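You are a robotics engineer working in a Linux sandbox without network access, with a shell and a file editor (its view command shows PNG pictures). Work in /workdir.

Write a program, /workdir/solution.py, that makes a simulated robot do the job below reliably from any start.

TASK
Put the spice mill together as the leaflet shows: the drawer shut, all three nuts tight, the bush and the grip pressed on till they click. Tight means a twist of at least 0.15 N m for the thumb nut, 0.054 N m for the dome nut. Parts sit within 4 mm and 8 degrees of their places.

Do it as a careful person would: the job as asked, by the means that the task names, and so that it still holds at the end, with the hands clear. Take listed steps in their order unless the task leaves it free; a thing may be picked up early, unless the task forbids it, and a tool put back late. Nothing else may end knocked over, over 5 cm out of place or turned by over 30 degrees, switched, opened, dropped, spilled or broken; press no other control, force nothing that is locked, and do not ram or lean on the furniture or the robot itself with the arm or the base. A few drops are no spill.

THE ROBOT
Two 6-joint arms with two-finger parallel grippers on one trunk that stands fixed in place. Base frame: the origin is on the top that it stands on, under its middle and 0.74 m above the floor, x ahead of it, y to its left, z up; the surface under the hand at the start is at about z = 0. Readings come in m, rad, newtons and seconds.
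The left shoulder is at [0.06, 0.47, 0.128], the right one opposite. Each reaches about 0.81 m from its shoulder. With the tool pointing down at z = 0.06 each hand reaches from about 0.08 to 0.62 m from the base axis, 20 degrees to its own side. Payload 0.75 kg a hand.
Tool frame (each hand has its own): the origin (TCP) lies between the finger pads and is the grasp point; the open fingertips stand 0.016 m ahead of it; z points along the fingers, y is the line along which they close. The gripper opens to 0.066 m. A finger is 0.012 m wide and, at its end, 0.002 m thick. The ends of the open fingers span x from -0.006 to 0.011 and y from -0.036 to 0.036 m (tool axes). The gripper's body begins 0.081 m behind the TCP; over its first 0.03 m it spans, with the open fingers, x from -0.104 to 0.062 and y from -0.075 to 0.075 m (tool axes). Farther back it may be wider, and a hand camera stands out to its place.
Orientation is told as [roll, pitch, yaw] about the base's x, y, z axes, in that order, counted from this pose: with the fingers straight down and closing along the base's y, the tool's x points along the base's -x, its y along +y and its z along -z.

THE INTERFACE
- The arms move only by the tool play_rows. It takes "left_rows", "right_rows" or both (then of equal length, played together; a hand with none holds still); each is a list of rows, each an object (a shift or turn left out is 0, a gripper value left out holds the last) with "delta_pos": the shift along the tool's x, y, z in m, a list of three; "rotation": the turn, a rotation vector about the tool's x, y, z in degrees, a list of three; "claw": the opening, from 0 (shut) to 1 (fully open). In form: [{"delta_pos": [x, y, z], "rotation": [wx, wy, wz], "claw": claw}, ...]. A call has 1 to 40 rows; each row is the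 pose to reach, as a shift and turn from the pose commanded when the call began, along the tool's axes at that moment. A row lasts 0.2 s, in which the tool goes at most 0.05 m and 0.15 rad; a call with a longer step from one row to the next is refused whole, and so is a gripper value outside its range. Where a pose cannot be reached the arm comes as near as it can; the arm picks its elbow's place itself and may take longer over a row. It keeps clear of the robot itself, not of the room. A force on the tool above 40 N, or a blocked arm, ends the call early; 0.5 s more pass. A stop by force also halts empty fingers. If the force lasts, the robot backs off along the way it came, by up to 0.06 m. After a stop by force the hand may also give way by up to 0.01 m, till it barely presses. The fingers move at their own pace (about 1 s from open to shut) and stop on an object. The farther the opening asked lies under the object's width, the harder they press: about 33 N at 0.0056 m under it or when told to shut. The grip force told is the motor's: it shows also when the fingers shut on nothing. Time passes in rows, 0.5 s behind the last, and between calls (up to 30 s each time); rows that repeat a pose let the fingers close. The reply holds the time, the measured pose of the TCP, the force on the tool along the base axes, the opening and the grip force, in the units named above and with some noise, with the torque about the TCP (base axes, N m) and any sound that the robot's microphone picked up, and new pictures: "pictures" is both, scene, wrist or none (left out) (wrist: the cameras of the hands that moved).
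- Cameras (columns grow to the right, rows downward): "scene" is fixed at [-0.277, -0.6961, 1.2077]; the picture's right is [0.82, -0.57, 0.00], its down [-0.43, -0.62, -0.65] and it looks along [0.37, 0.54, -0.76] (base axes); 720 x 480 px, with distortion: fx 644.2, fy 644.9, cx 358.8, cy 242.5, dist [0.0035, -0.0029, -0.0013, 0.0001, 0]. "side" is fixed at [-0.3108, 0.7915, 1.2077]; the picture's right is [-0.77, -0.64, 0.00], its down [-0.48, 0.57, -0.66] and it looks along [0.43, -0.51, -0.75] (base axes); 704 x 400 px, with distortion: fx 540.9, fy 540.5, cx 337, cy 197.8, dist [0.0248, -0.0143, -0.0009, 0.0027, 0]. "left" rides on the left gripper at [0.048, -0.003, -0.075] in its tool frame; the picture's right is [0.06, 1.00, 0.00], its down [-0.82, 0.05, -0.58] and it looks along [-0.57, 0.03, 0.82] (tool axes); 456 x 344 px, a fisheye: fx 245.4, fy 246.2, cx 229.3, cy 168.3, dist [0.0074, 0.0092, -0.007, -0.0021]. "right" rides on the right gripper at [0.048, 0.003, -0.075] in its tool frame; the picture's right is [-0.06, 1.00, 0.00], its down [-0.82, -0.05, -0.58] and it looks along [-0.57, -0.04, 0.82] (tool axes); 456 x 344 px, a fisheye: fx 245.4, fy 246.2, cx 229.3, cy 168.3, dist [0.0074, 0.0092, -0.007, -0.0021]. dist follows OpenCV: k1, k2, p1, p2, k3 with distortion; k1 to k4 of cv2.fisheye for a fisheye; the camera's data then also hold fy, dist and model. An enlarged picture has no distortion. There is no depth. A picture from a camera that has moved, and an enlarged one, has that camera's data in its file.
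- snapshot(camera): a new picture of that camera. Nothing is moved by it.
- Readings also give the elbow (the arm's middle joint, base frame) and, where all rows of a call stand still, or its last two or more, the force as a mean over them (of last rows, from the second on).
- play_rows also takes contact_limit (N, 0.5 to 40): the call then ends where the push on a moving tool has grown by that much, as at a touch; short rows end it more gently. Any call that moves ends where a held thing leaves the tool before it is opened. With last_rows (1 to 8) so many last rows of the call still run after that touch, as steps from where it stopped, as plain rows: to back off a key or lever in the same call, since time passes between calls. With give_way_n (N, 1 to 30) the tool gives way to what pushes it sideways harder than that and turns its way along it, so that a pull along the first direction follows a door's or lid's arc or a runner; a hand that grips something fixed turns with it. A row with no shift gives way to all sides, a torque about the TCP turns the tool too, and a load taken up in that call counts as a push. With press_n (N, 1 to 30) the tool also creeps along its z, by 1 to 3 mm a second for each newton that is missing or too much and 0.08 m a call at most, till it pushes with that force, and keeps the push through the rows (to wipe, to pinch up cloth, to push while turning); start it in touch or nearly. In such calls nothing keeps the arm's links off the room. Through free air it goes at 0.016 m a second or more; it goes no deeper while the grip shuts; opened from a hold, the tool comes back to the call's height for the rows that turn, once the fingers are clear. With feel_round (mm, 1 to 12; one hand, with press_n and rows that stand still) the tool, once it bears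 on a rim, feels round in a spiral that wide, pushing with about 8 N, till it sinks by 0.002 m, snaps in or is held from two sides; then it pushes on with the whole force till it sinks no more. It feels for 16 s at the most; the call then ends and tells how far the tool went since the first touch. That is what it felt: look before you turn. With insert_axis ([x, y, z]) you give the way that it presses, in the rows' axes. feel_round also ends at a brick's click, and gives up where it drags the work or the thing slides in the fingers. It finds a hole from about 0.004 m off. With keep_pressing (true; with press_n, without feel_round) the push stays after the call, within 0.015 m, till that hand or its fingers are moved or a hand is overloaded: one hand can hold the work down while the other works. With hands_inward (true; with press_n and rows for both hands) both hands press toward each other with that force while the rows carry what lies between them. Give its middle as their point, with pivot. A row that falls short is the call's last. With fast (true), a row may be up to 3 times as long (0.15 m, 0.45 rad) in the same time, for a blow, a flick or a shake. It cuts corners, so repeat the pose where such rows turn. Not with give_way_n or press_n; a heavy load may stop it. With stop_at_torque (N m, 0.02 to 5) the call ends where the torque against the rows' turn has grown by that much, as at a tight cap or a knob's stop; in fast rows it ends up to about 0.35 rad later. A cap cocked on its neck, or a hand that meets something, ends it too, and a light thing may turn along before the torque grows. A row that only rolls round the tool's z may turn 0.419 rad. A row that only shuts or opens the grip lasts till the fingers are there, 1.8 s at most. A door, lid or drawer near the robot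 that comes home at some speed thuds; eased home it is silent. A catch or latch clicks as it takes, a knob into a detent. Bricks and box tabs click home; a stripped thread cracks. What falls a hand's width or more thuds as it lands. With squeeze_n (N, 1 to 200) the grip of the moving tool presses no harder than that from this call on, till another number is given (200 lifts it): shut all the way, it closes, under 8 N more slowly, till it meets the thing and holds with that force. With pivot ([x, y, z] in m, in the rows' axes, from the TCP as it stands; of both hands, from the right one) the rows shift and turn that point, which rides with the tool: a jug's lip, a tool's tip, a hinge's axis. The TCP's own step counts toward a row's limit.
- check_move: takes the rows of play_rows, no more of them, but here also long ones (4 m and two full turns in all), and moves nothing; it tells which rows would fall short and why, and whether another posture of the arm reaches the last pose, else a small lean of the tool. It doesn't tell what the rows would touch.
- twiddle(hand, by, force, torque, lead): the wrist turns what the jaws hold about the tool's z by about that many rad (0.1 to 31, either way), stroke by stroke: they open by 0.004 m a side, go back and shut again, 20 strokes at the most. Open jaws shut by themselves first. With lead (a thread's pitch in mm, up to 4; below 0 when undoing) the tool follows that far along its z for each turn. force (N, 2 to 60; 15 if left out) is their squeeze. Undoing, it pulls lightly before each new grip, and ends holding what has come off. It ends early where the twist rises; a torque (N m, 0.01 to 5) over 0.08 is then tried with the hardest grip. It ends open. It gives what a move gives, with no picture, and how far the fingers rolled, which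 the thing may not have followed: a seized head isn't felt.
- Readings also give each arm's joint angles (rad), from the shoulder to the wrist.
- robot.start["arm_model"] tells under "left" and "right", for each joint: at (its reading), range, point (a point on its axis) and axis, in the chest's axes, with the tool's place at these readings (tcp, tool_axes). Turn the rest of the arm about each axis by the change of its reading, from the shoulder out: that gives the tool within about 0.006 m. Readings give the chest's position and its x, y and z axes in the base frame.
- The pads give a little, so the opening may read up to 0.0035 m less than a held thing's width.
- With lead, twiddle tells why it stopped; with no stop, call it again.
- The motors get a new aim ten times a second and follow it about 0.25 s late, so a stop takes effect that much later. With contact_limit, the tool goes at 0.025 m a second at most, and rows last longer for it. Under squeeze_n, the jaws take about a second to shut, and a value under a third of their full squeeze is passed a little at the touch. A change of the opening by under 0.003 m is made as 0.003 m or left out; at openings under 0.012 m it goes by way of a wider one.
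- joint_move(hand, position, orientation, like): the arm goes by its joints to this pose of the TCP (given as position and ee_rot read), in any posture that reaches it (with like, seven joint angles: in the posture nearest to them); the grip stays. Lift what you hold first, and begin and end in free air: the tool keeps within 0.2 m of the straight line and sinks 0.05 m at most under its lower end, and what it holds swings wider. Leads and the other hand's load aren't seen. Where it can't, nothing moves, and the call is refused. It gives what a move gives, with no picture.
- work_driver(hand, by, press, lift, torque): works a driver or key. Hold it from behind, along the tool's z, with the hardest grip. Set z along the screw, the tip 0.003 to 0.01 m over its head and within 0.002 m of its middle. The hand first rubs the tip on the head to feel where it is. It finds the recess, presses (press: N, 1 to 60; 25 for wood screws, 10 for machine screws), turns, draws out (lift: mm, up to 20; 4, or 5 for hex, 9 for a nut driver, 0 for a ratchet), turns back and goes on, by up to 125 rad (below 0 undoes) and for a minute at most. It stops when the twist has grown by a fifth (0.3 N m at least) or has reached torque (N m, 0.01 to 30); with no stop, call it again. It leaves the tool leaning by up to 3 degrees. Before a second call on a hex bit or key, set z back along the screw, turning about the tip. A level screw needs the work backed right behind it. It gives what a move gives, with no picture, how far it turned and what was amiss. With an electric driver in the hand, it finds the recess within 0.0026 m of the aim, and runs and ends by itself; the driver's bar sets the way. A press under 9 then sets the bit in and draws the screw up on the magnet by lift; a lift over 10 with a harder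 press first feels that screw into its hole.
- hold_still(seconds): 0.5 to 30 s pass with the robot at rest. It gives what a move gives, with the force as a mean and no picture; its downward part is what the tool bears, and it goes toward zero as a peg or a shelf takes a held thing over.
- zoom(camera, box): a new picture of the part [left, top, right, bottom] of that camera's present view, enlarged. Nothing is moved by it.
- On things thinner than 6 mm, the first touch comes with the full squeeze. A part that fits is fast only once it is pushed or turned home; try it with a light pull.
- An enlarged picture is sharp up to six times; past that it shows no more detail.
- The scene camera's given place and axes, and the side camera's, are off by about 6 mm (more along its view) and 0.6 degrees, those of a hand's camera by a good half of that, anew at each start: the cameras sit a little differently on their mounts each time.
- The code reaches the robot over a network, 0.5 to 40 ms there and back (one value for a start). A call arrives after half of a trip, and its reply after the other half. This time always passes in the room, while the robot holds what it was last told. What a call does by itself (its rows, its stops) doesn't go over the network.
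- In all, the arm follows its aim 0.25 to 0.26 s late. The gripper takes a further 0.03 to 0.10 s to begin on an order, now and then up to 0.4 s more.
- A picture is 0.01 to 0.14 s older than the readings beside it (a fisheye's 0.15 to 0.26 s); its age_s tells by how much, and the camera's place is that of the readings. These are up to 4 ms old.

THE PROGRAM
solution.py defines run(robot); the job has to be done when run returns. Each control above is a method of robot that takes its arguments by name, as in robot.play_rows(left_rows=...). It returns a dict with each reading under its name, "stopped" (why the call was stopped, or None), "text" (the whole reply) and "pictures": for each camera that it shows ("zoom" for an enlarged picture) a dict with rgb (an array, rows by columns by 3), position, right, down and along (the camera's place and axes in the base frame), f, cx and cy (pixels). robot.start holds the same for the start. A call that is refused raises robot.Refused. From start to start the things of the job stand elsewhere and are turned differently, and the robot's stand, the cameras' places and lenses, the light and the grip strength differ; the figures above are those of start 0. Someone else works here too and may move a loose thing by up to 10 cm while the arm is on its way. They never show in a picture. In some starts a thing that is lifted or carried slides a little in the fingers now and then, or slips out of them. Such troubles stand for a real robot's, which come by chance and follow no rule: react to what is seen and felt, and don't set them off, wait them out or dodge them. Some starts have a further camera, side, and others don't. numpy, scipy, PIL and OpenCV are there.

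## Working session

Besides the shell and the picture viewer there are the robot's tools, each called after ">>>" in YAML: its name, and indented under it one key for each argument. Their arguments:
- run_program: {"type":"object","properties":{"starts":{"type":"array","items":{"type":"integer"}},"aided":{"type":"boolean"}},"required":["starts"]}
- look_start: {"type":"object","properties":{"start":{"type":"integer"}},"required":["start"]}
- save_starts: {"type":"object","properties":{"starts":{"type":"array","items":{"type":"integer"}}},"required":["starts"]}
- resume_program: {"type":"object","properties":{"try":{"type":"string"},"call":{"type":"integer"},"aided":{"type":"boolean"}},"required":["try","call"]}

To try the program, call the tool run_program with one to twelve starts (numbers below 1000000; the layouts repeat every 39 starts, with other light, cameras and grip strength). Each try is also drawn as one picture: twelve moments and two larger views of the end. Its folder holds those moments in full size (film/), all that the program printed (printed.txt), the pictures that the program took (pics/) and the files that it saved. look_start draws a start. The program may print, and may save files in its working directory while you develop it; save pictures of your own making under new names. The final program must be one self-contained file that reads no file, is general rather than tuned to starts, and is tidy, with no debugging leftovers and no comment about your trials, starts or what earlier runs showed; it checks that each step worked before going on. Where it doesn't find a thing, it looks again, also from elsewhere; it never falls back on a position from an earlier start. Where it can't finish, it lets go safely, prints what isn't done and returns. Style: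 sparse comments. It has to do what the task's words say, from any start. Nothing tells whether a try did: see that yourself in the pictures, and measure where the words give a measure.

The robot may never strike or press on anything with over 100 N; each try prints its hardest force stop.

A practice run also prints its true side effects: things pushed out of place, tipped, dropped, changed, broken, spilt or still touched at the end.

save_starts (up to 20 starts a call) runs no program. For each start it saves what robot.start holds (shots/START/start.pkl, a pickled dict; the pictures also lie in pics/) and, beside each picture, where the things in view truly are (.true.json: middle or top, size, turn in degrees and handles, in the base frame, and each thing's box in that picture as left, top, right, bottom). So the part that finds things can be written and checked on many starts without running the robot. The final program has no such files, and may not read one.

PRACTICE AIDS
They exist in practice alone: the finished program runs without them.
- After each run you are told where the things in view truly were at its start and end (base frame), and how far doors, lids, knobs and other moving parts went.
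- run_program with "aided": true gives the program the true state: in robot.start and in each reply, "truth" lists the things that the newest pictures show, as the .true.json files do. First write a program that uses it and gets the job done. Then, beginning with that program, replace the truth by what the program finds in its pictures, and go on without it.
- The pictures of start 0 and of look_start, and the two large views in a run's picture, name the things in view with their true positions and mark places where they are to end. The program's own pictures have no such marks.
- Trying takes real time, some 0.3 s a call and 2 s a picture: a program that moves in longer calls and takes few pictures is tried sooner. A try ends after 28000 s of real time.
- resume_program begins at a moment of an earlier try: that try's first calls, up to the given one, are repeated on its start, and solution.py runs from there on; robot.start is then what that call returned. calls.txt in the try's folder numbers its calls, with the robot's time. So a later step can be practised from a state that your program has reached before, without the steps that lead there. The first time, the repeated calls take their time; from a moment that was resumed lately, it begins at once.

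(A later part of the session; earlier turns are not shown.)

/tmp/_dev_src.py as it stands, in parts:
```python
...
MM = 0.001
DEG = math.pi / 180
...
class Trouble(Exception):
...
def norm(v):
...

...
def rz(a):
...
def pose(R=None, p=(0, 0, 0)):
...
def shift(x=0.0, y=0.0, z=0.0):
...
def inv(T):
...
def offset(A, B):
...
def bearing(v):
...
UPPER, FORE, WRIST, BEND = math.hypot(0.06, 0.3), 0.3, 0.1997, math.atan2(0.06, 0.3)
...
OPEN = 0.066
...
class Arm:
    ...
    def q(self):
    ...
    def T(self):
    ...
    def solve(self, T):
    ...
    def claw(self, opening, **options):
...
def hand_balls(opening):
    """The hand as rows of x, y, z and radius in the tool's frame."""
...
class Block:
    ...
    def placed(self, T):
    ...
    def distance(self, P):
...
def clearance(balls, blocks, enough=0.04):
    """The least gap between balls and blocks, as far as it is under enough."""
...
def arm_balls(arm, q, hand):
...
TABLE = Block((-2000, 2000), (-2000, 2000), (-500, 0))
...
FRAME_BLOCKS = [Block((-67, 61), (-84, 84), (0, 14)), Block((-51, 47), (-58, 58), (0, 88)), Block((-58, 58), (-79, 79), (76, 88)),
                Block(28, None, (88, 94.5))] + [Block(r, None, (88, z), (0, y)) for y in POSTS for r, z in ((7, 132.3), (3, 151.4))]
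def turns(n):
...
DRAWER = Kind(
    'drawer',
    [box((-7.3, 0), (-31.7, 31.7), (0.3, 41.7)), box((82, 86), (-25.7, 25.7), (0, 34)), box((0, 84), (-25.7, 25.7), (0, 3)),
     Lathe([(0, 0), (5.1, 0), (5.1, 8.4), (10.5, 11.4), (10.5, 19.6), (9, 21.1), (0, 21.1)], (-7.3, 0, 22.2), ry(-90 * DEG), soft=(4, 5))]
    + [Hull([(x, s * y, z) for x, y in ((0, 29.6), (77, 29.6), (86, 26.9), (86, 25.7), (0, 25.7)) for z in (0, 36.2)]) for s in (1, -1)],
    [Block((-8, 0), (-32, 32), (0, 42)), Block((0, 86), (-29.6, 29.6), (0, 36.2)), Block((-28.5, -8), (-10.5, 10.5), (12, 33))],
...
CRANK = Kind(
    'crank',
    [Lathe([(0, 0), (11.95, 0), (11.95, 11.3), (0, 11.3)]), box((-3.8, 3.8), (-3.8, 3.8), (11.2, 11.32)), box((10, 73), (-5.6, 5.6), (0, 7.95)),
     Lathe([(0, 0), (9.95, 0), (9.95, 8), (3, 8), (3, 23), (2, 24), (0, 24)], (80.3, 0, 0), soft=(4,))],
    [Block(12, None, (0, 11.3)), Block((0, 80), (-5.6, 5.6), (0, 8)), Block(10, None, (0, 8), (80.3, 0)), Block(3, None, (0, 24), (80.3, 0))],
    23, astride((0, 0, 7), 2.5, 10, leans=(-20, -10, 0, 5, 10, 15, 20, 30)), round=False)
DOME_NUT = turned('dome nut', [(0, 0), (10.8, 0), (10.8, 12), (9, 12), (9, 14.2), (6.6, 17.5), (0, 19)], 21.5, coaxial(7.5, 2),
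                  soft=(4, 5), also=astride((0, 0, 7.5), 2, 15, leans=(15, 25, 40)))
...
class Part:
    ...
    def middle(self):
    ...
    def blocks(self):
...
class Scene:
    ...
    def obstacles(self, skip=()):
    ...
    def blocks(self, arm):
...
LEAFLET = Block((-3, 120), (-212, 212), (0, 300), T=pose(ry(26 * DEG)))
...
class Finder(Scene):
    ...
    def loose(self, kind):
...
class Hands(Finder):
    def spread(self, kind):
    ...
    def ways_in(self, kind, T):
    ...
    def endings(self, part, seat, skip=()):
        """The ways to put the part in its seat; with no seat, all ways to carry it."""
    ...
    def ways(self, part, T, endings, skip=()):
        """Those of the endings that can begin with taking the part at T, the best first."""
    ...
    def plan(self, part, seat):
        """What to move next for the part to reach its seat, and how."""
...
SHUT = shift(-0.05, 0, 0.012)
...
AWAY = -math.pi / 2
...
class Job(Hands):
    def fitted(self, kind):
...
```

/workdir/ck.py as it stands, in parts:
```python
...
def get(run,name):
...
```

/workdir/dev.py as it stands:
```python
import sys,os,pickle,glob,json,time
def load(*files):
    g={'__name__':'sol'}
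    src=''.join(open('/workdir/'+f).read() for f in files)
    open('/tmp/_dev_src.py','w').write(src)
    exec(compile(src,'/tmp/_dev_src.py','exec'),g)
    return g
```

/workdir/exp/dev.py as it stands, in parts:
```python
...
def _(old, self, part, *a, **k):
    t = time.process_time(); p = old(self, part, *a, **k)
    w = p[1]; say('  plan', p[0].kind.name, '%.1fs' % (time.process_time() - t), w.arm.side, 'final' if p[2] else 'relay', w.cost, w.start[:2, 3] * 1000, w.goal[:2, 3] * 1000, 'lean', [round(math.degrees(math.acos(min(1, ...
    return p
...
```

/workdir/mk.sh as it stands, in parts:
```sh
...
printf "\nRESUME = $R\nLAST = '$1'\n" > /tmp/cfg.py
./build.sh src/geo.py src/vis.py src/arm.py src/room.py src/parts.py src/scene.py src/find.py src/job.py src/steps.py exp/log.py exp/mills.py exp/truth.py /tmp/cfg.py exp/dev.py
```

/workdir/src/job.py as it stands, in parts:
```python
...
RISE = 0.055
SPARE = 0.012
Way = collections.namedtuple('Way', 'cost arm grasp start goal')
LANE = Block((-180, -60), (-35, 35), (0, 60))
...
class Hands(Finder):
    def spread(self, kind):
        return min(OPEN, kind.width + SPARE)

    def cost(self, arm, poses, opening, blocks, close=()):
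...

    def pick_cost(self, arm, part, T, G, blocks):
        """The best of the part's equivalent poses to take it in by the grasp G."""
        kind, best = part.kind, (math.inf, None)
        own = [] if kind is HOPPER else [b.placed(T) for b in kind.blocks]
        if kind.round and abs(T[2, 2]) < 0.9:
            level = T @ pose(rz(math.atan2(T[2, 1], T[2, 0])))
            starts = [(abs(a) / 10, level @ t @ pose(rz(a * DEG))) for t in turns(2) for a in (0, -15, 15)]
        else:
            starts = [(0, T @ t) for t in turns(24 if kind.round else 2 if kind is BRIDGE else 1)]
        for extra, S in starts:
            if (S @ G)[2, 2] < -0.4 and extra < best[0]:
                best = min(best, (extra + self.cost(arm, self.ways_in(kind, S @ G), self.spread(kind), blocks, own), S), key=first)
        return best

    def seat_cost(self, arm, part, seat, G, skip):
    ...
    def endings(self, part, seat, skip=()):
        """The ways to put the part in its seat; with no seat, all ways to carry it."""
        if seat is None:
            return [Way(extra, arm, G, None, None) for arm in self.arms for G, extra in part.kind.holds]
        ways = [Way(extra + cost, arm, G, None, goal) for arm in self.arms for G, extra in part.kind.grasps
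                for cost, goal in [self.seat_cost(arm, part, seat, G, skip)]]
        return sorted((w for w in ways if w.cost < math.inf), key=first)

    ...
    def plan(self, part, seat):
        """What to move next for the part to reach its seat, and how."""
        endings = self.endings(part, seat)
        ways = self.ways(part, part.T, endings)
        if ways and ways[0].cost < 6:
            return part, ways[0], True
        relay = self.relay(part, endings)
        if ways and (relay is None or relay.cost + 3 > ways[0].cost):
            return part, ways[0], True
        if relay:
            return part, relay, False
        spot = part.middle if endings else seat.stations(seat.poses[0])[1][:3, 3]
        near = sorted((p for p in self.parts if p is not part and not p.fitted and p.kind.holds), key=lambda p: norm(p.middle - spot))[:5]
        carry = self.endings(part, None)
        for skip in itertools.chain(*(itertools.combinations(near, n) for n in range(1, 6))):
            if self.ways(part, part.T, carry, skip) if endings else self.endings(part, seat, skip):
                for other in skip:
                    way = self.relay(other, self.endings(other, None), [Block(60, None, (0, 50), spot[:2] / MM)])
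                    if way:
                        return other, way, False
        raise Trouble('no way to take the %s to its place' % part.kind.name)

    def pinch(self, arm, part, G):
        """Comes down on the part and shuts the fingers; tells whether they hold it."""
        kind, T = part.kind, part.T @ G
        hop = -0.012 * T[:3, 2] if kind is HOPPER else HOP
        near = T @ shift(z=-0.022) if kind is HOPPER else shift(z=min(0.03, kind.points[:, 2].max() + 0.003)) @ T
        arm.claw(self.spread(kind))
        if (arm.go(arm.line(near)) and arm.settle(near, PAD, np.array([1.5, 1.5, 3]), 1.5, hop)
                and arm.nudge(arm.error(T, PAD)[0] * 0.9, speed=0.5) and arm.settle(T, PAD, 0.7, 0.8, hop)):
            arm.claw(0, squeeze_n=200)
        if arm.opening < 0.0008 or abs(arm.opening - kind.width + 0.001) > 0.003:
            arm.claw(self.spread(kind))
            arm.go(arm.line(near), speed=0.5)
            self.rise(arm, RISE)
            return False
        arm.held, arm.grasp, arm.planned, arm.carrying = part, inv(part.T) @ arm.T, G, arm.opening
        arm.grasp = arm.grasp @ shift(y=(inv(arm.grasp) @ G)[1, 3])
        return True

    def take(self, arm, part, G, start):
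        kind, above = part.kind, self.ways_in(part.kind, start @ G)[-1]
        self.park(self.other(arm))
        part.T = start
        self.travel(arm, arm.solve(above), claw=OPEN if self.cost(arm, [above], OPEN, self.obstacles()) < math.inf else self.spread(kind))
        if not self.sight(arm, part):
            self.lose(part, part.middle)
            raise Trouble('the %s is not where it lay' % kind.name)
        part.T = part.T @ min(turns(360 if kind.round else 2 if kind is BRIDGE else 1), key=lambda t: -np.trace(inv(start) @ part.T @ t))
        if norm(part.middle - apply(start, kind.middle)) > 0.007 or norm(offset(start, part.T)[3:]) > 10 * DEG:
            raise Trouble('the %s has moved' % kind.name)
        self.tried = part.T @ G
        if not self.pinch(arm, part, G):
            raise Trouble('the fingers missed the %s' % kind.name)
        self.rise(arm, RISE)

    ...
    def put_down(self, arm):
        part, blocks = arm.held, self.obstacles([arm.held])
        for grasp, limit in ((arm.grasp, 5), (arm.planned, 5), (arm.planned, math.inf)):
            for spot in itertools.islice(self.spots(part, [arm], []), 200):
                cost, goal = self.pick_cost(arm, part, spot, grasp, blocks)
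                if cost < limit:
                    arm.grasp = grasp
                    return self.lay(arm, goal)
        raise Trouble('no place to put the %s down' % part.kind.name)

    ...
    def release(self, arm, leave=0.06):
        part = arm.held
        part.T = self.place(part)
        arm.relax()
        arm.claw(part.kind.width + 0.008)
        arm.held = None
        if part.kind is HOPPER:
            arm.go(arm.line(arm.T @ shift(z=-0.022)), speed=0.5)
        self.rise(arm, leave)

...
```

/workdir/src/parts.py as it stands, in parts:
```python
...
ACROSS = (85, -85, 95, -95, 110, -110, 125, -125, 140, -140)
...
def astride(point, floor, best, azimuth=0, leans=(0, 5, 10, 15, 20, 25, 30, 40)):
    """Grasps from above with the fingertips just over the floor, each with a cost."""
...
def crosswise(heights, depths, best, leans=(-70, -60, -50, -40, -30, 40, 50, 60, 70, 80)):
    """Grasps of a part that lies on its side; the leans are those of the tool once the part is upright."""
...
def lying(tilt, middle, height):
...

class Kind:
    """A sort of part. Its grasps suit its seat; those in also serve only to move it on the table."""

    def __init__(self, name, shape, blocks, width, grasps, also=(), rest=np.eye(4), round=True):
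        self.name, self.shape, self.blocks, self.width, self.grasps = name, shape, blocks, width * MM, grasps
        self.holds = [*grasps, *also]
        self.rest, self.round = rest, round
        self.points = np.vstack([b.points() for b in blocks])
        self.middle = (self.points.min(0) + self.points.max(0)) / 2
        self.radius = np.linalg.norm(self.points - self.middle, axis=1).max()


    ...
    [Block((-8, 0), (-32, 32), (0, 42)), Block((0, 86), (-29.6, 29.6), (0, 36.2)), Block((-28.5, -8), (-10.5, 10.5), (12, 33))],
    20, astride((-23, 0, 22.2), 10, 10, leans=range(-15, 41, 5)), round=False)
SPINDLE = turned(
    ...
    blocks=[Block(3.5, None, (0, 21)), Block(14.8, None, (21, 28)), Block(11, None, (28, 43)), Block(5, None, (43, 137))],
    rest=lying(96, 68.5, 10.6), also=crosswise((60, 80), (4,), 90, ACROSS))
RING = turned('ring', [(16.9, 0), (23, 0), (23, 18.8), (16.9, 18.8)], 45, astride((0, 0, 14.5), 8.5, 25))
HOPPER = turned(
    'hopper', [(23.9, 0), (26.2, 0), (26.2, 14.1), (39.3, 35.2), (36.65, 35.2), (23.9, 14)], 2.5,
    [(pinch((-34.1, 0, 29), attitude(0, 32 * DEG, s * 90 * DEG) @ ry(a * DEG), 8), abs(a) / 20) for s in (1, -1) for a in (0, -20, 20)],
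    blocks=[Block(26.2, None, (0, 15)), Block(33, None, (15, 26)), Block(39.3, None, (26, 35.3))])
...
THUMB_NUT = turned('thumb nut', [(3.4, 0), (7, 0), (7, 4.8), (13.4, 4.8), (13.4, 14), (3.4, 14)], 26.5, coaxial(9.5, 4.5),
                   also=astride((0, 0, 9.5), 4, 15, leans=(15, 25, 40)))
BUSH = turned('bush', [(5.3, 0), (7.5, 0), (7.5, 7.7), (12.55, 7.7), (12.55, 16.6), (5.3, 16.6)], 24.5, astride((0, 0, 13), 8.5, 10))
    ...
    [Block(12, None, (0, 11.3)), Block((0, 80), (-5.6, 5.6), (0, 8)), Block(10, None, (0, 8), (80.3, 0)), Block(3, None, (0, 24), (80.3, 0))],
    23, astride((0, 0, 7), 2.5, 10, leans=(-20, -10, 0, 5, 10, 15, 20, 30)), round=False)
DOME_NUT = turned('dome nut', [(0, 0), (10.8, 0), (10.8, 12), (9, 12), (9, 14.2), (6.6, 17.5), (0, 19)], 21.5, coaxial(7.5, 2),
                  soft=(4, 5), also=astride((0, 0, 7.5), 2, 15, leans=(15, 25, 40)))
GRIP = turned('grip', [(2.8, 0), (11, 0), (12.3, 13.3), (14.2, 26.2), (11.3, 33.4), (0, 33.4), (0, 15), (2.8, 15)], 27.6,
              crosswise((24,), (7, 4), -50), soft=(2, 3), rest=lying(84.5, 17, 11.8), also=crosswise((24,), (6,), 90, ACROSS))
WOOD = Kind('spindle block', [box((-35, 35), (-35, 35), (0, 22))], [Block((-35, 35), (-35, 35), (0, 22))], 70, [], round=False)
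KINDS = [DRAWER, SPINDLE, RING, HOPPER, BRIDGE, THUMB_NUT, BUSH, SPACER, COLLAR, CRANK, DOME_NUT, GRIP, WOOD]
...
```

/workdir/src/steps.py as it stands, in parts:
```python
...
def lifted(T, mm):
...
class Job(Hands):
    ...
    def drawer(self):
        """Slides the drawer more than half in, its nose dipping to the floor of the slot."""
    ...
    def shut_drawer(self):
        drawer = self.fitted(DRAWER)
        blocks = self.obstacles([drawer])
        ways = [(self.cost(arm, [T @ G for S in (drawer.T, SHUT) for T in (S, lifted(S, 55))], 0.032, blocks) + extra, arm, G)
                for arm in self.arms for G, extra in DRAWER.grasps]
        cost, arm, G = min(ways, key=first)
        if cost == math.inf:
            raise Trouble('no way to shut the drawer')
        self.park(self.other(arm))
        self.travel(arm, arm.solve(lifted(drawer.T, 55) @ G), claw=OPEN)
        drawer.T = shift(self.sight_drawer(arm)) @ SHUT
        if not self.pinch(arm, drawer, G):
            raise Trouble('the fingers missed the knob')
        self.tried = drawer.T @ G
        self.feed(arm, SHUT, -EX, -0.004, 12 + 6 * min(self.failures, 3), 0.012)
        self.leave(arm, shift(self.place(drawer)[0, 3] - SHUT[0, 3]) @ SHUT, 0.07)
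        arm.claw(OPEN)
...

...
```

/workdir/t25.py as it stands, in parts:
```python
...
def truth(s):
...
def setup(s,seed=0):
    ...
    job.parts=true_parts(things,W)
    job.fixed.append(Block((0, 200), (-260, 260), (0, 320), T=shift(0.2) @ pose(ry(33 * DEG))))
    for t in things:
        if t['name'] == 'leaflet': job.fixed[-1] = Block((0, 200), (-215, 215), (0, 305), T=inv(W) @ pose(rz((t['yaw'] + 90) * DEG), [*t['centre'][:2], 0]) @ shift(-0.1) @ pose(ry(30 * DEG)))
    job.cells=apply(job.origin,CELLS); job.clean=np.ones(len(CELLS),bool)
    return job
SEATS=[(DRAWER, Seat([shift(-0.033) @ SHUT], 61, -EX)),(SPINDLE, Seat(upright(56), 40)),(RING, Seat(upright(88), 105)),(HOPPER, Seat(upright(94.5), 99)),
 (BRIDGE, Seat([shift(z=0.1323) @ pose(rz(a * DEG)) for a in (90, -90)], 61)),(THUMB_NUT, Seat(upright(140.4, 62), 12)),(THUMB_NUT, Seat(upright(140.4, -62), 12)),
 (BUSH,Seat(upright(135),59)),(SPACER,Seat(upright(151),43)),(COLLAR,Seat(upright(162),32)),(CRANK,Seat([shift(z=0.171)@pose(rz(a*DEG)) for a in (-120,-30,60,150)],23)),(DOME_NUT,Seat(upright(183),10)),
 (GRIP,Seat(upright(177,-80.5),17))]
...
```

```bash
cd /workdir; sed -i 's/    job.fixed.append(Block((0, 200), (-260, 260), (0, 320), T=shift(0.2) @ pose(ry(33 \* DEG))))//' t25.py; OMP_NUM_THREADS=1 timeout 560 python3 t25.py | cut -c1-170
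```

```text
0 16s dr:[rin]L2:L0 sp:L3 ri:L0 ho:L0 br:L1 th:R2:L0 th:R0 bu:L1 sp:R1 co:L1 cr:R1 do:R6 gr:R3 aim 0.0
1 9s dr:L1 sp:L3 ri:L0 ho:L0 br:L2 th:R0:L0 th:R0 bu:R1 sp:R1 co:L1 cr:R3 do:R7 gr:R2 aim 0.1
2 10s dr:L0 sp:L2 ri:L0 ho:L1 br:L0 th:L2:L0 th:L3 bu:L1 sp:L0 co:L1 cr:L2 do:R0:L0 gr:FAIL aim 0.0
3 17s dr:[col]L0:L0 sp:L9:R1 ri:L0 ho:L0 br:L0 th:R0:L0 th:R0 bu:L1 sp:R1 co:L1 cr:L1 do:R7 gr:R1 aim 0.0
4 11s dr:[bus]L0:L1 sp:L3 ri:L0 ho:L0 br:L0 th:L0 th:R0 bu:R1 sp:R1 co:R1 cr:R1 do:R6 gr:R1 aim 0.0
5 13s dr:FAIL sp:L3 ri:L0 ho:L0 br:L1 th:R0:L0 th:R1 bu:R2 sp:L1 co:R2 cr:R3:L0 do:R0:L0 gr:R2 aim 0.1
6 9s dr:L0 sp:L4 ri:L0 ho:L0 br:L0 th:R0:L0 th:R0 bu:R1 sp:L1 co:R3 cr:R2 do:R7 gr:R3 aim 0.1
7 13s dr:[thu]L0:L3 sp:L2:L1 ri:R0 ho:L0 br:L4 th:R5 th:R0 bu:R0 sp:R0 co:R0 cr:R0 do:R0 gr:R1 aim 0.0
8 10s dr:L0 sp:R6 ri:L0 ho:L0 br:L1 th:L0 th:R1:L1 bu:L0 sp:L0 co:L2 cr:L2 do:R1:L0 gr:R2 aim 0.3
9 8s dr:R0 sp:L3 ri:L0 ho:L0 br:L0 th:L5 th:R0 bu:R1 sp:R1 co:R1 cr:R1 do:R7 gr:R6 aim 0.0
10 14s dr:[rin]R1:L2 sp:L8 ri:L0 ho:L0 br:L1 th:L4 th:L4 bu:L0 sp:R4 co:R4 cr:L3 do:R0:L0 gr:R5 aim 0.3
11 10s dr:L2 sp:R2 ri:L0 ho:R0 br:L1 th:R0:L0 th:R0 bu:L1 sp:R1 co:R1 cr:R1 do:R6 gr:R1 aim 0.0
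12 9s dr:R1 sp:L3 ri:R0 ho:R0 br:R0 th:R4:R0 th:R0 bu:R0 sp:R0 co:R0 cr:FAIL do:R5:R0 gr:R2 aim 0.0
13 12s dr:R0 sp:L2 ri:L0 ho:L0 br:L1 th:R0:L0 th:R0 bu:L1 sp:R1 co:R1 cr:R1 do:R6 gr:R1 aim 0.0
14 17s dr:[thu]L0:L0 sp:L2:L2 ri:L0 ho:L0 br:L0 th:L0 th:R2 bu:L0 sp:R2 co:R2 cr:R2:L1 do:R0:L0 gr:R2 aim 0.1
15 9s dr:L0 sp:L4 ri:L0 ho:L0 br:L0 th:L5 th:R0 bu:R1 sp:R1 co:R1 cr:R1 do:R7 gr:L1 aim 0.0
16 9s dr:L0 sp:R5 ri:L0 ho:L0 br:L0 th:R0:L0 th:R0 bu:L1 sp:R1 co:R1 cr:R5:R1 do:R6 gr:R3:R1 aim 0.0
17 11s dr:L0 sp:R4:R2 ri:L0 ho:L0 br:L2 th:L0 th:L5 bu:R2 sp:R2 co:R2 cr:R2 do:L3 gr:R2 aim 0.1
18 17s dr:R1 sp:FAIL ri:L2 ho:L0 br:L4 th:FAIL th:FAIL bu:R0 sp:R0 co:R0 cr:R2 do:R1 gr:R1 aim 0.0
19 8s dr:L0 sp:L5 ri:L0 ho:L0 br:L2 th:L1 th:R0 bu:R0 sp:R0 co:R0 cr:FAIL do:R0 gr:R1 aim 0.0
20 13s dr:L2 sp:L4:L2 ri:L0 ho:L0 br:L0 th:L0 th:L0 bu:L3 sp:L0 co:L0 cr:R1:L0 do:R0:L0 gr:R1 aim 0.1
21 8s dr:L4 sp:L1 ri:L0 ho:L0 br:L1 th:L4 th:L5 bu:R3 sp:R4 co:L0 cr:L1 do:R0:L0 gr:R5 aim 0.3
22 7s dr:R0 sp:L1 ri:R0 ho:L0 br:L4 th:R2 th:R0 bu:R2 sp:R0 co:R0 cr:R0 do:R0 gr:R5 aim 0.0
23 7s dr:L3 sp:R4 ri:R0 ho:L1 br:R0 th:R2 th:R0 bu:R0 sp:R0 co:R0 cr:R0 do:R0 gr:R1 aim 0.0
24 12s dr:[dom]R0:L3 sp:L4 ri:L3 ho:L1 br:L5 th:R1 th:R0 bu:R3 sp:R0 co:R0 cr:R1 do:R0 gr:R2 aim 0.0
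25 16s dr:[rin]L2:FAIL sp:R2 ri:L0 ho:L0 br:L1 th:L0 th:R0 bu:R0 sp:R0 co:R0 cr:R0 do:R3 gr:R1 aim 0.0
26 12s dr:[thu]L0:L3 sp:R2 ri:L0 ho:L1 br:L0 th:L0 th:L0 bu:L4 sp:L0 co:L0 cr:R5 do:L0 gr:R4 aim 0.3
27 16s dr:[thu]R0:L3:R1 sp:FAIL ri:R0 ho:L1:R1 br:R0 th:R0 th:R0 bu:R0 sp:R0 co:R0 cr:R1 do:R0 gr:R1 aim 0.0
28 12s dr:L0 sp:L2 ri:L0 ho:L1 br:L0 th:R0:L0 th:R1:L1 bu:L0 sp:R3 co:L4 cr:R0:L0 do:L4 gr:L1 aim 0.4
29 14s dr:R0 sp:L1:R1 ri:L0 ho:L0 br:L0 th:R0:L0 th:R0 bu:L1 sp:R1 co:L1 cr:R2 do:R7 gr:R1 aim 0.0
30 14s dr:L0 sp:L1 ri:L0 ho:L0 br:L0 th:L0 th:L2 bu:R4 sp:L0 co:R4 cr:R2:L0 do:R0:L0 gr:R1 aim 0.3
31 10s dr:R1 sp:L5 ri:R0 ho:R0 br:L3 th:L1:R1 th:R0 bu:R0 sp:R0 co:R0 cr:R0 do:R0 gr:R2 aim 0.0
32 14s dr:L0 sp:L7:R2 ri:R0 ho:L0 br:R0 th:R0:L0 th:R0 bu:L1 sp:R1 co:R1 cr:R2 do:R6 gr:R2 aim 0.0
33 19s dr:[thu]L0:L3 sp:L3 ri:L0 ho:L0 br:L1 th:L0 th:R1:L1 bu:R4 sp:L1 co:R4 cr:R0:L0 do:L1 gr:R2 aim 0.3
34 13s dr:[rin]R1:L2 sp:L2 ri:R0 ho:L0 br:R4 th:R0 th:R0 bu:R0 sp:R0 co:R0 cr:R2 do:R0 gr:R1 aim 0.0
35 13s dr:L0 sp:L2 ri:L0 ho:L0 br:L2 th:L0 th:R0:L0 bu:L0 sp:L2 co:L0 cr:R2:L0 do:R0:L0 gr:R2 aim 0.0
36 14s dr:[rin]L1:R0 sp:L6 ri:R0 ho:R0 br:L4 th:R0 th:R0 bu:R0 sp:R0 co:R0 cr:R1 do:R0 gr:R1 aim 0.0
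37 11s dr:[spi]R2:L2 sp:R2 ri:L0 ho:L0 br:L1 th:L0 th:R0 bu:R0 sp:R0 co:R0 cr:FAIL do:R0 gr:R2 aim 0.0
38 18s dr:[cra]L1:L0 sp:R1:L1 ri:L0 ho:R0 br:L0 th:R0:L0 th:R1:L1 bu:L0 sp:R4 co:R4 cr:L0 do:R0:L0 gr:R1 aim 0.3
```

```bash
cd /workdir; cat > t46.py <<'EOF'
from t25 import *
for s in (0,8,35):
    job=get('029_start%d'%s,'1'); t=[t for t in truth(s) if t['name']=='leaflet'][0]
    L=inv(job.W) @ pose(rz((t['yaw'] + 90) * DEG), [*t['centre'][:2], 0])
    P=job.fixed[-1].T@inv(LEAFLET.T)
    print(s,t['centre'],t['size'],t['yaw'],t['tilt'],offset(L,P)*[1000,1000,1000,57,57,57])
EOF
OMP_NUM_THREADS=1 python3 t46.py
```

```text
Traceback (most recent call last):
  File "/workdir/t46.py", line 3, in <module>
    job=get('029_start%d'%s,'1'); t=[t for t in truth(s) if t['name']=='leaflet'][0]
                                    ~~~~~~~~~~~~~~~~~~~~~~~~~~~~~~~~~~~~~~~~~~~~~^^^
IndexError: list index out of range
```

```bash
cd /workdir; cat > t46.py <<'EOF'
from t25 import *
print([s for s in range(39) if any(t['name']=='leaflet' for t in truth(s))])
print(set(t['name'] for s in range(39) for t in truth(s)))
for s in (0,8,35):
    job=get('029_start%d'%s,'1'); P=job.fixed[-1].T@inv(LEAFLET.T); print(s,P[:3,3]*1000,bearing(P[:3,0])/DEG)
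    for t in truth(s):
        if t['name']=='leaflet':
            L=inv(job.W) @ pose(rz((t['yaw'] + 90) * DEG), [*t['centre'][:2], 0])
            print(s,t['centre'],t['size'],t['yaw'],t['tilt'],offset(L,P)*[1000,1000,1000,57,57,57])
EOF
OMP_NUM_THREADS=1 python3 t46.py; ls runs | tail -30
```

```text
[1, 2, 3, 4, 5, 6, 7, 8, 9, 10, 11, 13, 14, 15, 16, 17, 19, 21, 22, 23, 24, 25, 26, 28, 29, 30, 31, 32, 33, 34, 35, 36, 37, 38]
{'mill drawer', 'cumin jar', 'grinding spindle', 'leaflet', 'brass hopper', 'spindle block', 'crank grip', 'dome nut', 'thumb nut', 'nylon bush', 'split peas jar', 'notched collar', 'grinding ring', 'mill crank', 'mill bridge', 'spacer'}
0 [215.  80.   0.] -4.583662361046586
8 [250.  50.   0.] -4.583662361046586
8 [0.679, 0.143, 0.133] [0.42, 0.193, 0.265] -95.0 0 [-94.25  -1.22   0.    -0.     0.     0.41]
35 [195. 130.   0.] -6.875493541569878
35 [0.525, 0.265, 0.133] [0.42, 0.193, 0.265] -98.0 0 [-96.16   1.63   0.    -0.     0.     1.12]
014_start35
015_start19
015_start35
016_start0
016_start19
016_start35
017_start2
017_start35
018_start2
019_start35
020_start35
021_start35
022_start35
023_start35
024_start35
025_start35
026_start35
027_start34
027_start6
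028_start12
028_start22
028_start25
028_start34
028_start36
028_start5
028_start6
028_start8
029_start0
029_start35
029_start8
```

```bash
cd /workdir; python3 - <<'EOF'
s=open('t25.py').read()
a=s.index("    for t in things:\n        if t['name'] == 'leaflet'"); b=s.index("    job.cells=")
s=s[:a]+'''    job.fixed[-1]=LEAFLET.placed(shift(0.22,0.05))
    for t in things:
        if t['name'] == 'leaflet': job.fixed[-1] = LEAFLET.placed(inv(W) @ pose(rz((t['yaw'] + 90) * DEG), [*t['centre'][:2], 0]) @ shift(-0.095))
'''+s[b:]
open('t25.py','w').write(s)
EOF
OMP_NUM_THREADS=1 timeout 560 python3 t25.py 2 5 12 18 19 25 27 37 20 | cut -c1-170
```

```text
2 12s dr:L0 sp:L2 ri:L0 ho:L1 br:L0 th:L2:L0 th:L3 bu:L1 sp:L0 co:L1 cr:L2 do:R0:L0 gr:FAIL aim 0.0
5 13s dr:FAIL sp:L3 ri:L0 ho:L0 br:L1 th:R0:L0 th:R1 bu:R2 sp:L1 co:R2 cr:R3:L0 do:R0:L0 gr:R2 aim 0.1
12 9s dr:R1 sp:L3 ri:R0 ho:R0 br:R0 th:R2:R0 th:R0 bu:R0 sp:R0 co:R0 cr:R0 do:R0 gr:R2 aim 0.0
18 7s dr:R1 sp:R4 ri:L2 ho:L0 br:L4 th:R4 th:R0 bu:R0 sp:R0 co:R0 cr:R2 do:R0 gr:R1 aim 0.0
19 9s dr:L0 sp:L5 ri:L0 ho:L0 br:L2 th:L1 th:R0 bu:R0 sp:R0 co:R0 cr:FAIL do:R0 gr:R1 aim 0.0
25 14s dr:[rin]L2:FAIL sp:R2 ri:L0 ho:L0 br:L1 th:L0 th:R0 bu:R0 sp:R0 co:R0 cr:R0 do:R3 gr:R1 aim 0.0
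27 14s dr:[thu]R0:L3:R1 sp:L3 ri:R0 ho:L1:R1 br:R0 th:R0 th:R0 bu:R0 sp:R0 co:R0 cr:R1 do:R0 gr:R1 aim 0.0
37 10s dr:[spi]R2:L2 sp:R2 ri:L0 ho:L0 br:L1 th:L0 th:R0 bu:R0 sp:R0 co:R0 cr:FAIL do:R0 gr:R2 aim 0.0
20 12s dr:L2 sp:L4:L2 ri:L0 ho:L0 br:L0 th:L0 th:L0 bu:L3 sp:L0 co:L0 cr:R1:L0 do:R0:L0 gr:R1 aim 0.1
```

```bash
cd /workdir; cat > t46.py <<'EOF'
from t25 import *
def upto(s,n):
    job=setup(s)
    for kind,seat in SEATS[:n]:
        part=min(job.loose(kind), key=lambda p: norm(p.middle - 5 * seat.poses[0][:3, 3]))
        try:
            for k in range(6):
                p,w,final=job.plan(part,seat); p.T=w.goal
                if final: break
        except Trouble: part.T=seat.poses[0]
        part.fitted=True
        if kind is DRAWER: part.T=SHUT
        if kind is DOME_NUT: job.fitted(CRANK).T=shift(z=0.171)@pose(rz(AWAY))
    return job
if __name__=='__main__':
  for s,n in ((2,12),(5,0),(25,0),(19,10),(37,10)):
    job=upto(s,n); kind,seat=SEATS[n]; part=job.loose(kind)[0]
    e=job.endings(part,seat)
    print(s,kind.name,'at',part.middle*1000,round(bearing(part.T[:3,0])/DEG),'base',job.origin[:2,3]*1000,'endings',[(w.arm.side[0],round(float(w.cost),1)) for w in e][:4],'carry',len(job.ways(part,part.T,job.endings(part,None))))
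    print('   ',[(p.kind.name[:5],(p.middle[:2]*1000).round().tolist()) for p in job.parts if not p.fitted and (norm(p.middle-part.middle)<0.15 or norm(p.middle-[-0.12,0,0])<0.12)], (job.fixed[-1].T@inv(LEAFLET.T))[:2,3]*1000)
EOF
OMP_NUM_THREADS=1 python3 t46.py
```

```text
2 grip at [   4.82 -105.24   11.77] 53 base [-285. -150.] endings [('r', 0.5), ('l', 0.5), ('r', 1.0), ('l', 1.0)] carry 0
    [('grip', [5.0, -105.0])] [ 214.52 -144.93]
5 drawer at [-80.98 159.96  21.  ] 117 base [-285.  -50.] endings [('r', 0.1), ('l', 0.1), ('r', 0.6), ('l', 0.6)] carry 0
    [('drawe', [-81.0, 160.0]), ('spind', [22.0, 231.0]), ('ring', [-148.0, 273.0])] [236.92 -91.22]
25 drawer at [ 11.   180.95  21.  ] 89 base [-235.    0.] endings [] carry 0
    [('drawe', [11.0, 181.0]), ('ring', [-140.0, 1.0]), ('thumb', [-110.0, 69.0]), ('spind', [110.0, 200.0])] [248.06 -50.68]
19 crank at [163.88  53.09  12.  ] 141 base [-285.   50.] endings [('r', 0.0), ('r', 0.5), ('r', 0.5), ('r', 1.0)] carry 0
    [('crank', [164.0, 53.0])] [247.13  60.97]
37 crank at [ -38.15 -419.98   12.  ] 174 base [-285.   50.] endings [('r', 0.0), ('r', 0.5), ('r', 0.5), ('r', 1.0)] carry 0
    [('crank', [-38.0, -420.0]), ('grip', [11.0, -344.0])] [222.44 -83.5 ]
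```

```bash
cd /workdir; cat > t47.py <<'EOF'
from t46 import *
def why(job,part,holds):
    kind=part.kind; blocks=job.obstacles([part]); T=part.T
    names={id(b):'frame%d'%i for i,b in enumerate(FRAME_BLOCKS)}
    own=[b.placed(T) for b in kind.blocks]
    for arm in job.arms:
        for gi,(G,e) in enumerate(holds):
            if kind.round and abs(T[2,2])<0.9:
                level = T @ pose(rz(math.atan2(T[2, 1], T[2, 0]))); starts=[level @ t @ pose(rz(a * DEG)) for t in turns(2) for a in (0, -15, 15)]
            else: starts=[T]
            for S in starts:
                if (S@G)[2,2]>-0.4: continue
                qs=[arm.solve(U) for U in job.ways_in(kind,S@G)]
                if any(q is None or q[2]<BEND+0.3 for q in qs): continue
                hand=hand_balls(job.spread(kind)); balls=arm_balls(arm,qs[0],hand)
                d=np.array([b.distance(balls[:,:3])-balls[:,3] for b in blocks]); i,j=np.unravel_index(d.argmin(),d.shape)
                print('  ',arm.side[0],gi,'lean',round(math.degrees(math.acos(-(S@G)[2,2]))),'gap %.1f'%(d.min()*1000),names.get(id(blocks[i]),i),(hand[j]*1000).round() if j<len(hand) else 'arm','own %.1f'%(1000*clearance(balls,own+[TABLE])))
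for s,n in ((2,12),(5,0),(25,0)):
    job=upto(s,n); kind,seat=SEATS[n]; part=job.loose(kind)[0]; print(s,kind.name); why(job,part,kind.holds)
EOF
OMP_NUM_THREADS=1 python3 t47.py | awk '{g=0; for(i=1;i<=NF;i++) if($i=="gap") g=$(i+1)} NF<4 || g>-9' | head -70
```

```text
2 grip
   l 21 lean 15 gap -7.0 28 [  9. -60. -96.  16.] own 1.0
   l 22 lean 11 gap -7.3 34 [   0.    0. -135.   40.] own 5.6
   l 22 lean 18 gap -1.0 frame0 [-3. 20. 16.  0.] own 0.2
   l 23 lean 11 gap -3.3 34 [   0.    0. -135.   40.] own 5.6
   l 23 lean 18 gap -1.0 frame0 [  8. -20.  16.   0.] own 0.2
   l 24 lean 29 gap 0.3 frame0 [ 2. 22. 16.  0.] own -0.7
   l 25 lean 26 gap -3.7 frame0 [  8. -22.  16.   0.] own 4.7
   l 25 lean 29 gap -4.3 frame0 [  9. -24.  10.   0.] own -0.7
   l 25 lean 29 gap 0.3 frame0 [  2. -22.  16.   0.] own -0.7
   l 26 lean 43 gap -0.3 frame0 [ 2. 22. 16.  0.] own -1.0
   l 27 lean 41 gap -2.5 frame0 [  8. -22.  16.   0.] own 4.3
   l 27 lean 43 gap -3.8 frame0 [  8. -22.  16.   0.] own -1.0
   l 27 lean 43 gap -0.3 frame0 [  2. -22.  16.   0.] own -1.0
   l 28 lean 55 gap -1.6 frame0 [ 2. 22. 16.  0.] own 4.5
   l 28 lean 57 gap -4.2 frame0 [-3. 22. 16.  0.] own -0.8
   l 29 lean 55 gap -1.6 frame0 [  2. -22.  16.   0.] own -23.9
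   l 29 lean 57 gap -4.2 frame0 [  8. -22.  16.   0.] own -24.4
   r 22 lean 11 gap -7.3 34 [   0.    0. -135.   40.] own 5.6
   r 22 lean 18 gap -1.0 frame0 [-3. 20. 16.  0.] own 0.2
   r 23 lean 11 gap -3.3 34 [   0.    0. -135.   40.] own 5.6
   r 24 lean 29 gap 0.3 frame0 [ 2. 22. 16.  0.] own -0.7
   r 25 lean 26 gap -3.7 frame0 [  8. -22.  16.   0.] own 4.7
   r 25 lean 29 gap -4.3 frame0 [  9. -24.  10.   0.] own -0.7
   r 26 lean 43 gap -0.3 frame0 [ 2. 22. 16.  0.] own -1.0
   r 27 lean 41 gap -2.5 frame0 [  8. -22.  16.   0.] own 4.3
   r 27 lean 43 gap -3.8 frame0 [  8. -22.  16.   0.] own -1.0
   r 28 lean 57 gap -4.2 frame0 [-3. 22. 16.  0.] own -0.8
   r 29 lean 57 gap -4.2 frame0 [  8. -22.  16.   0.] own -24.4
5 drawer
25 drawer
   l 0 lean 15 gap 23.2 frame4 [ 50.   0. -84.  15.] own -3.9
   l 1 lean 10 gap 14.9 frame4 [ 50.   0. -84.  15.] own -2.8
   l 2 lean 5 gap 7.0 frame4 [ 50.   0. -84.  15.] own -1.3
   l 3 lean 0 gap -0.4 frame4 [ 50.   0. -84.  15.] own 0.2
   l 4 lean 5 gap -6.9 frame4 [ 50.   0. -84.  15.] own 1.9
```

```bash
cd /workdir; python3 - <<'EOF'
def sub(path, old, new, n=1):
    s = open(path).read()
    assert s.count(old) == n, (path, old, s.count(old))
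    open(path, 'w').write(s.replace(old, new))
p='src/parts.py'
sub(p, """class Kind:
    \"\"\"A sort of part. Its grasps suit its seat; those in also serve only to move it on the table.\"\"\"
""", """def both_ways(point, floor, leans=(0, 10, 20, 30, 40)):
    return [(G, cost + 2) for azimuth in (0, 180) for G, cost in astride(point, floor, 10, azimuth, leans)]


Grasp = collections.namedtuple('Grasp', 'T cost width')


class Kind:
    \"\"\"A sort of part. Its grasps suit its seat; those in also, listed by width, serve only to move it on the table.\"\"\"
""")
sub(p, """        self.name, self.shape, self.blocks, self.width, self.grasps = name, shape, blocks, width * MM, grasps
        self.holds = [*grasps, *also]
        self.rest, self.round = rest, round
""", """        self.name, self.shape, self.blocks, self.width, self.rest, self.round = name, shape, blocks, width * MM, rest, round
        self.grasps = [Grasp(G, cost, self.width) for G, cost in grasps]
        self.holds = self.grasps + [Grasp(G, cost, w * MM) for w, more in dict(also).items() for G, cost in more]
""")
sub(p, """    20, astride((-23, 0, 22.2), 10, 10, leans=range(-15, 41, 5)), round=False)""",
"""    20, astride((-23, 0, 22.2), 10, 10, leans=range(0, 41, 5)), round=False,
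    also={3.9: both_ways((35, 27.6, 32), 25) + both_ways((35, -27.6, 32), 25)})""")
sub(p, "also=crosswise((60, 80), (4,), 90, ACROSS))", "also={9.6: crosswise((60, 80, 100), (4,), 90, ACROSS)})")
sub(p, """                   also=astride((0, 0, 9.5), 4, 15, leans=(15, 25, 40)))""", """                   also={26.5: astride((0, 0, 9.5), 4, 15, leans=(15, 25, 40))})""")
sub(p, """leans=(-20, -10, 0, 5, 10, 15, 20, 30)), round=False)""", """leans=(-20, -10, 0, 5, 10, 15, 20, 30)), round=False, also={11.2: both_ways((38, 0, 5), 1.5)})""")
sub(p, "also=astride((0, 0, 7.5), 2, 15, leans=(15, 25, 40)))", "also={21.5: astride((0, 0, 7.5), 2, 15, leans=(15, 25, 40))})")
sub(p, """rest=lying(84.5, 17, 11.8), also=crosswise((24,), (6,), 90, ACROSS))""", """rest=lying(84.5, 17, 11.8),
              also={27.6: crosswise((24,), (6,), 90, ACROSS), 24.3: [(G, cost + 2) for G, cost in crosswise((10,), (6,), 90, ACROSS)]})""")
p='src/job.py'
sub(p, "SPARE = 0.012\n", "")
sub(p, """    def spread(self, kind):
        return min(OPEN, kind.width + SPARE)
""", """    spare = 0.012

    def spread(self, grasp):
        return min(OPEN, grasp.width + self.spare)
""")
sub(p, """    def pick_cost(self, arm, part, T, G, blocks):
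        \"\"\"The best of the part's equivalent poses to take it in by the grasp G.\"\"\"
        kind, best = part.kind, (math.inf, None)
        own = [] if kind is HOPPER else [b.placed(T) for b in kind.blocks]
""", """    def pick_cost(self, arm, part, T, grasp, blocks):
        \"\"\"The best of the part's equivalent poses to take it in by this grasp.\"\"\"
        kind, G, best = part.kind, grasp.T, (math.inf, None)
        by_wall = grasp.width < 0.006
        own = [] if by_wall else [b.placed(T) for b in kind.blocks]
""")
sub(p, "self.ways_in(kind, S @ G), self.spread(kind), blocks, own)", "self.ways_in(kind, S @ G), self.spread(grasp), blocks, own)")
sub(p, """            return [Way(extra, arm, G, None, None) for arm in self.arms for G, extra in part.kind.holds]
        ways = [Way(extra + cost, arm, G, None, goal) for arm in self.arms for G, extra in part.kind.grasps
                for cost, goal in [self.seat_cost(arm, part, seat, G, skip)]]
""", """            return [Way(grasp.cost, arm, grasp, None, None) for arm in self.arms for grasp in part.kind.holds]
        ways = [Way(grasp.cost + cost, arm, grasp, None, goal) for arm in self.arms for grasp in part.kind.grasps
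                for cost, goal in [self.seat_cost(arm, part, seat, grasp.T, skip)]]
""")
sub(p, """        \"\"\"What to move next for the part to reach its seat, and how.\"\"\"
""", """        \"\"\"What to move next for the part to reach its seat, and how; in a tight place the fingers open less.\"\"\"
        for self.spare in (0.012, 0.007):
            move = self.next_move(part, seat)
            if move:
                return move
        raise Trouble('no way to take the %s to its place' % part.kind.name)

    def next_move(self, part, seat):
""")
sub(p, """                        return other, way, False
        raise Trouble('no way to take the %s to its place' % part.kind.name)
""", """                        return other, way, False
        return None
""")
sub(p, """    def pinch(self, arm, part, G):
        \"\"\"Comes down on the part and shuts the fingers; tells whether they hold it.\"\"\"
        kind, T = part.kind, part.T @ G
""", """    def pinch(self, arm, part, grasp):
        \"\"\"Comes down on the part and shuts the fingers; tells whether they hold it.\"\"\"
        kind, T = part.kind, part.T @ grasp.T
        self.tried = T
""")
sub(p, "        arm.claw(self.spread(kind))\n", "        arm.claw(self.spread(grasp))\n", 2)
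sub(p, "abs(arm.opening - kind.width + 0.001)", "abs(arm.opening - grasp.width + 0.001)")
sub(p, """inv(part.T) @ arm.T, G, arm.opening
        arm.grasp = arm.grasp @ shift(y=(inv(arm.grasp) @ G)[1, 3])""", """inv(part.T) @ arm.T, grasp, arm.opening
        arm.grasp = arm.grasp @ shift(y=(inv(arm.grasp) @ grasp.T)[1, 3])""")
sub(p, """    def take(self, arm, part, G, start):
        kind, above = part.kind, self.ways_in(part.kind, start @ G)[-1]""", """    def take(self, arm, part, grasp, start):
        kind, above = part.kind, self.ways_in(part.kind, start @ grasp.T)[-1]""")
sub(p, "else self.spread(kind))", "else self.spread(grasp))")
sub(p, """        self.tried = part.T @ G
        if not self.pinch(arm, part, G):""", """        if not self.pinch(arm, part, grasp):""")
sub(p, """        for grasp, limit in ((arm.grasp, 5), (arm.planned, 5), (arm.planned, math.inf)):""", """        for grasp, limit in ((arm.planned._replace(T=arm.grasp), 5), (arm.planned, 5), (arm.planned, math.inf)):""")
sub(p, "                    arm.grasp = grasp\n", "                    arm.grasp = grasp.T\n")
sub(p, "arm.claw(part.kind.width + 0.008)\n        arm.held = None", "arm.claw(arm.planned.width + 0.008)\n        arm.held = None")
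p='src/steps.py'
sub(p, """        ways = [(self.cost(arm, [T @ G for S in (drawer.T, SHUT) for T in (S, lifted(S, 55))], 0.032, blocks) + extra, arm, G)
                for arm in self.arms for G, extra in DRAWER.grasps]
        cost, arm, G = min(ways, key=first)
""", """        ways = [(self.cost(arm, [T @ grasp.T for S in (drawer.T, SHUT) for T in (S, lifted(S, 55))], 0.032, blocks) + grasp.cost, arm, grasp)
                for arm in self.arms for grasp in DRAWER.grasps]
        cost, arm, grasp = min(ways, key=first)
""")
sub(p, "lifted(drawer.T, 55) @ G)", "lifted(drawer.T, 55) @ grasp.T)")
sub(p, "self.pinch(arm, drawer, G)", "self.pinch(arm, drawer, grasp)")
sub(p, "        self.tried = drawer.T @ G\n", "")
sub('exp/dev.py', "(T @ w.grasp)[2, 2]", "(T @ w.grasp.T)[2, 2]")
EOF
OMP_NUM_THREADS=1 timeout 560 python3 t25.py 2 5 19 25 37 0 7 27 | cut -c1-170
```

```text
2 19s dr:L0 sp:L2 ri:L0 ho:L1 br:L0 th:L2:L0 th:L3 bu:L1 sp:L0 co:L1 cr:L2 do:R0:L0 gr:L7:R1 aim 0.0
5 17s dr:L2:R0 sp:L3 ri:L0 ho:L0 br:L1 th:R0:L0 th:R1 bu:R2 sp:L1 co:R2 cr:R3:L0 do:R0:L0 gr:R2 aim 0.1
19 8s dr:L0 sp:L5 ri:L0 ho:L0 br:L2 th:L1 th:R0 bu:R0 sp:R0 co:R0 cr:L3:R0 do:R0 gr:R1 aim 0.0
25 11s dr:FAIL sp:R2 ri:L1 ho:L0 br:L1 th:L0 th:R0 bu:R0 sp:R0 co:R0 cr:R0 do:R3 gr:R1 aim 0.0
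37 11s dr:[spi]R2:L2 sp:R2 ri:L0 ho:L0 br:L1 th:L0 th:R0 bu:R0 sp:R0 co:R0 cr:R2:R0 do:R0 gr:R2 aim 0.0
0 18s dr:[rin]L2:L0 sp:L3 ri:L0 ho:L0 br:L1 th:R2:L0 th:R0 bu:L1 sp:R1 co:L1 cr:R1 do:R6 gr:R3 aim 0.0
7 16s dr:[thu]L0:L3 sp:L2:L1 ri:R0 ho:L0 br:L4 th:R5 th:R0 bu:R0 sp:R0 co:R0 cr:R0 do:R0 gr:R1 aim 0.0
27 12s dr:[thu]R0:R2:R0 sp:L3 ri:R0 ho:L1:R1 br:R0 th:R0 th:R0 bu:R0 sp:R0 co:R0 cr:R1 do:R0 gr:R1 aim 0.0
```

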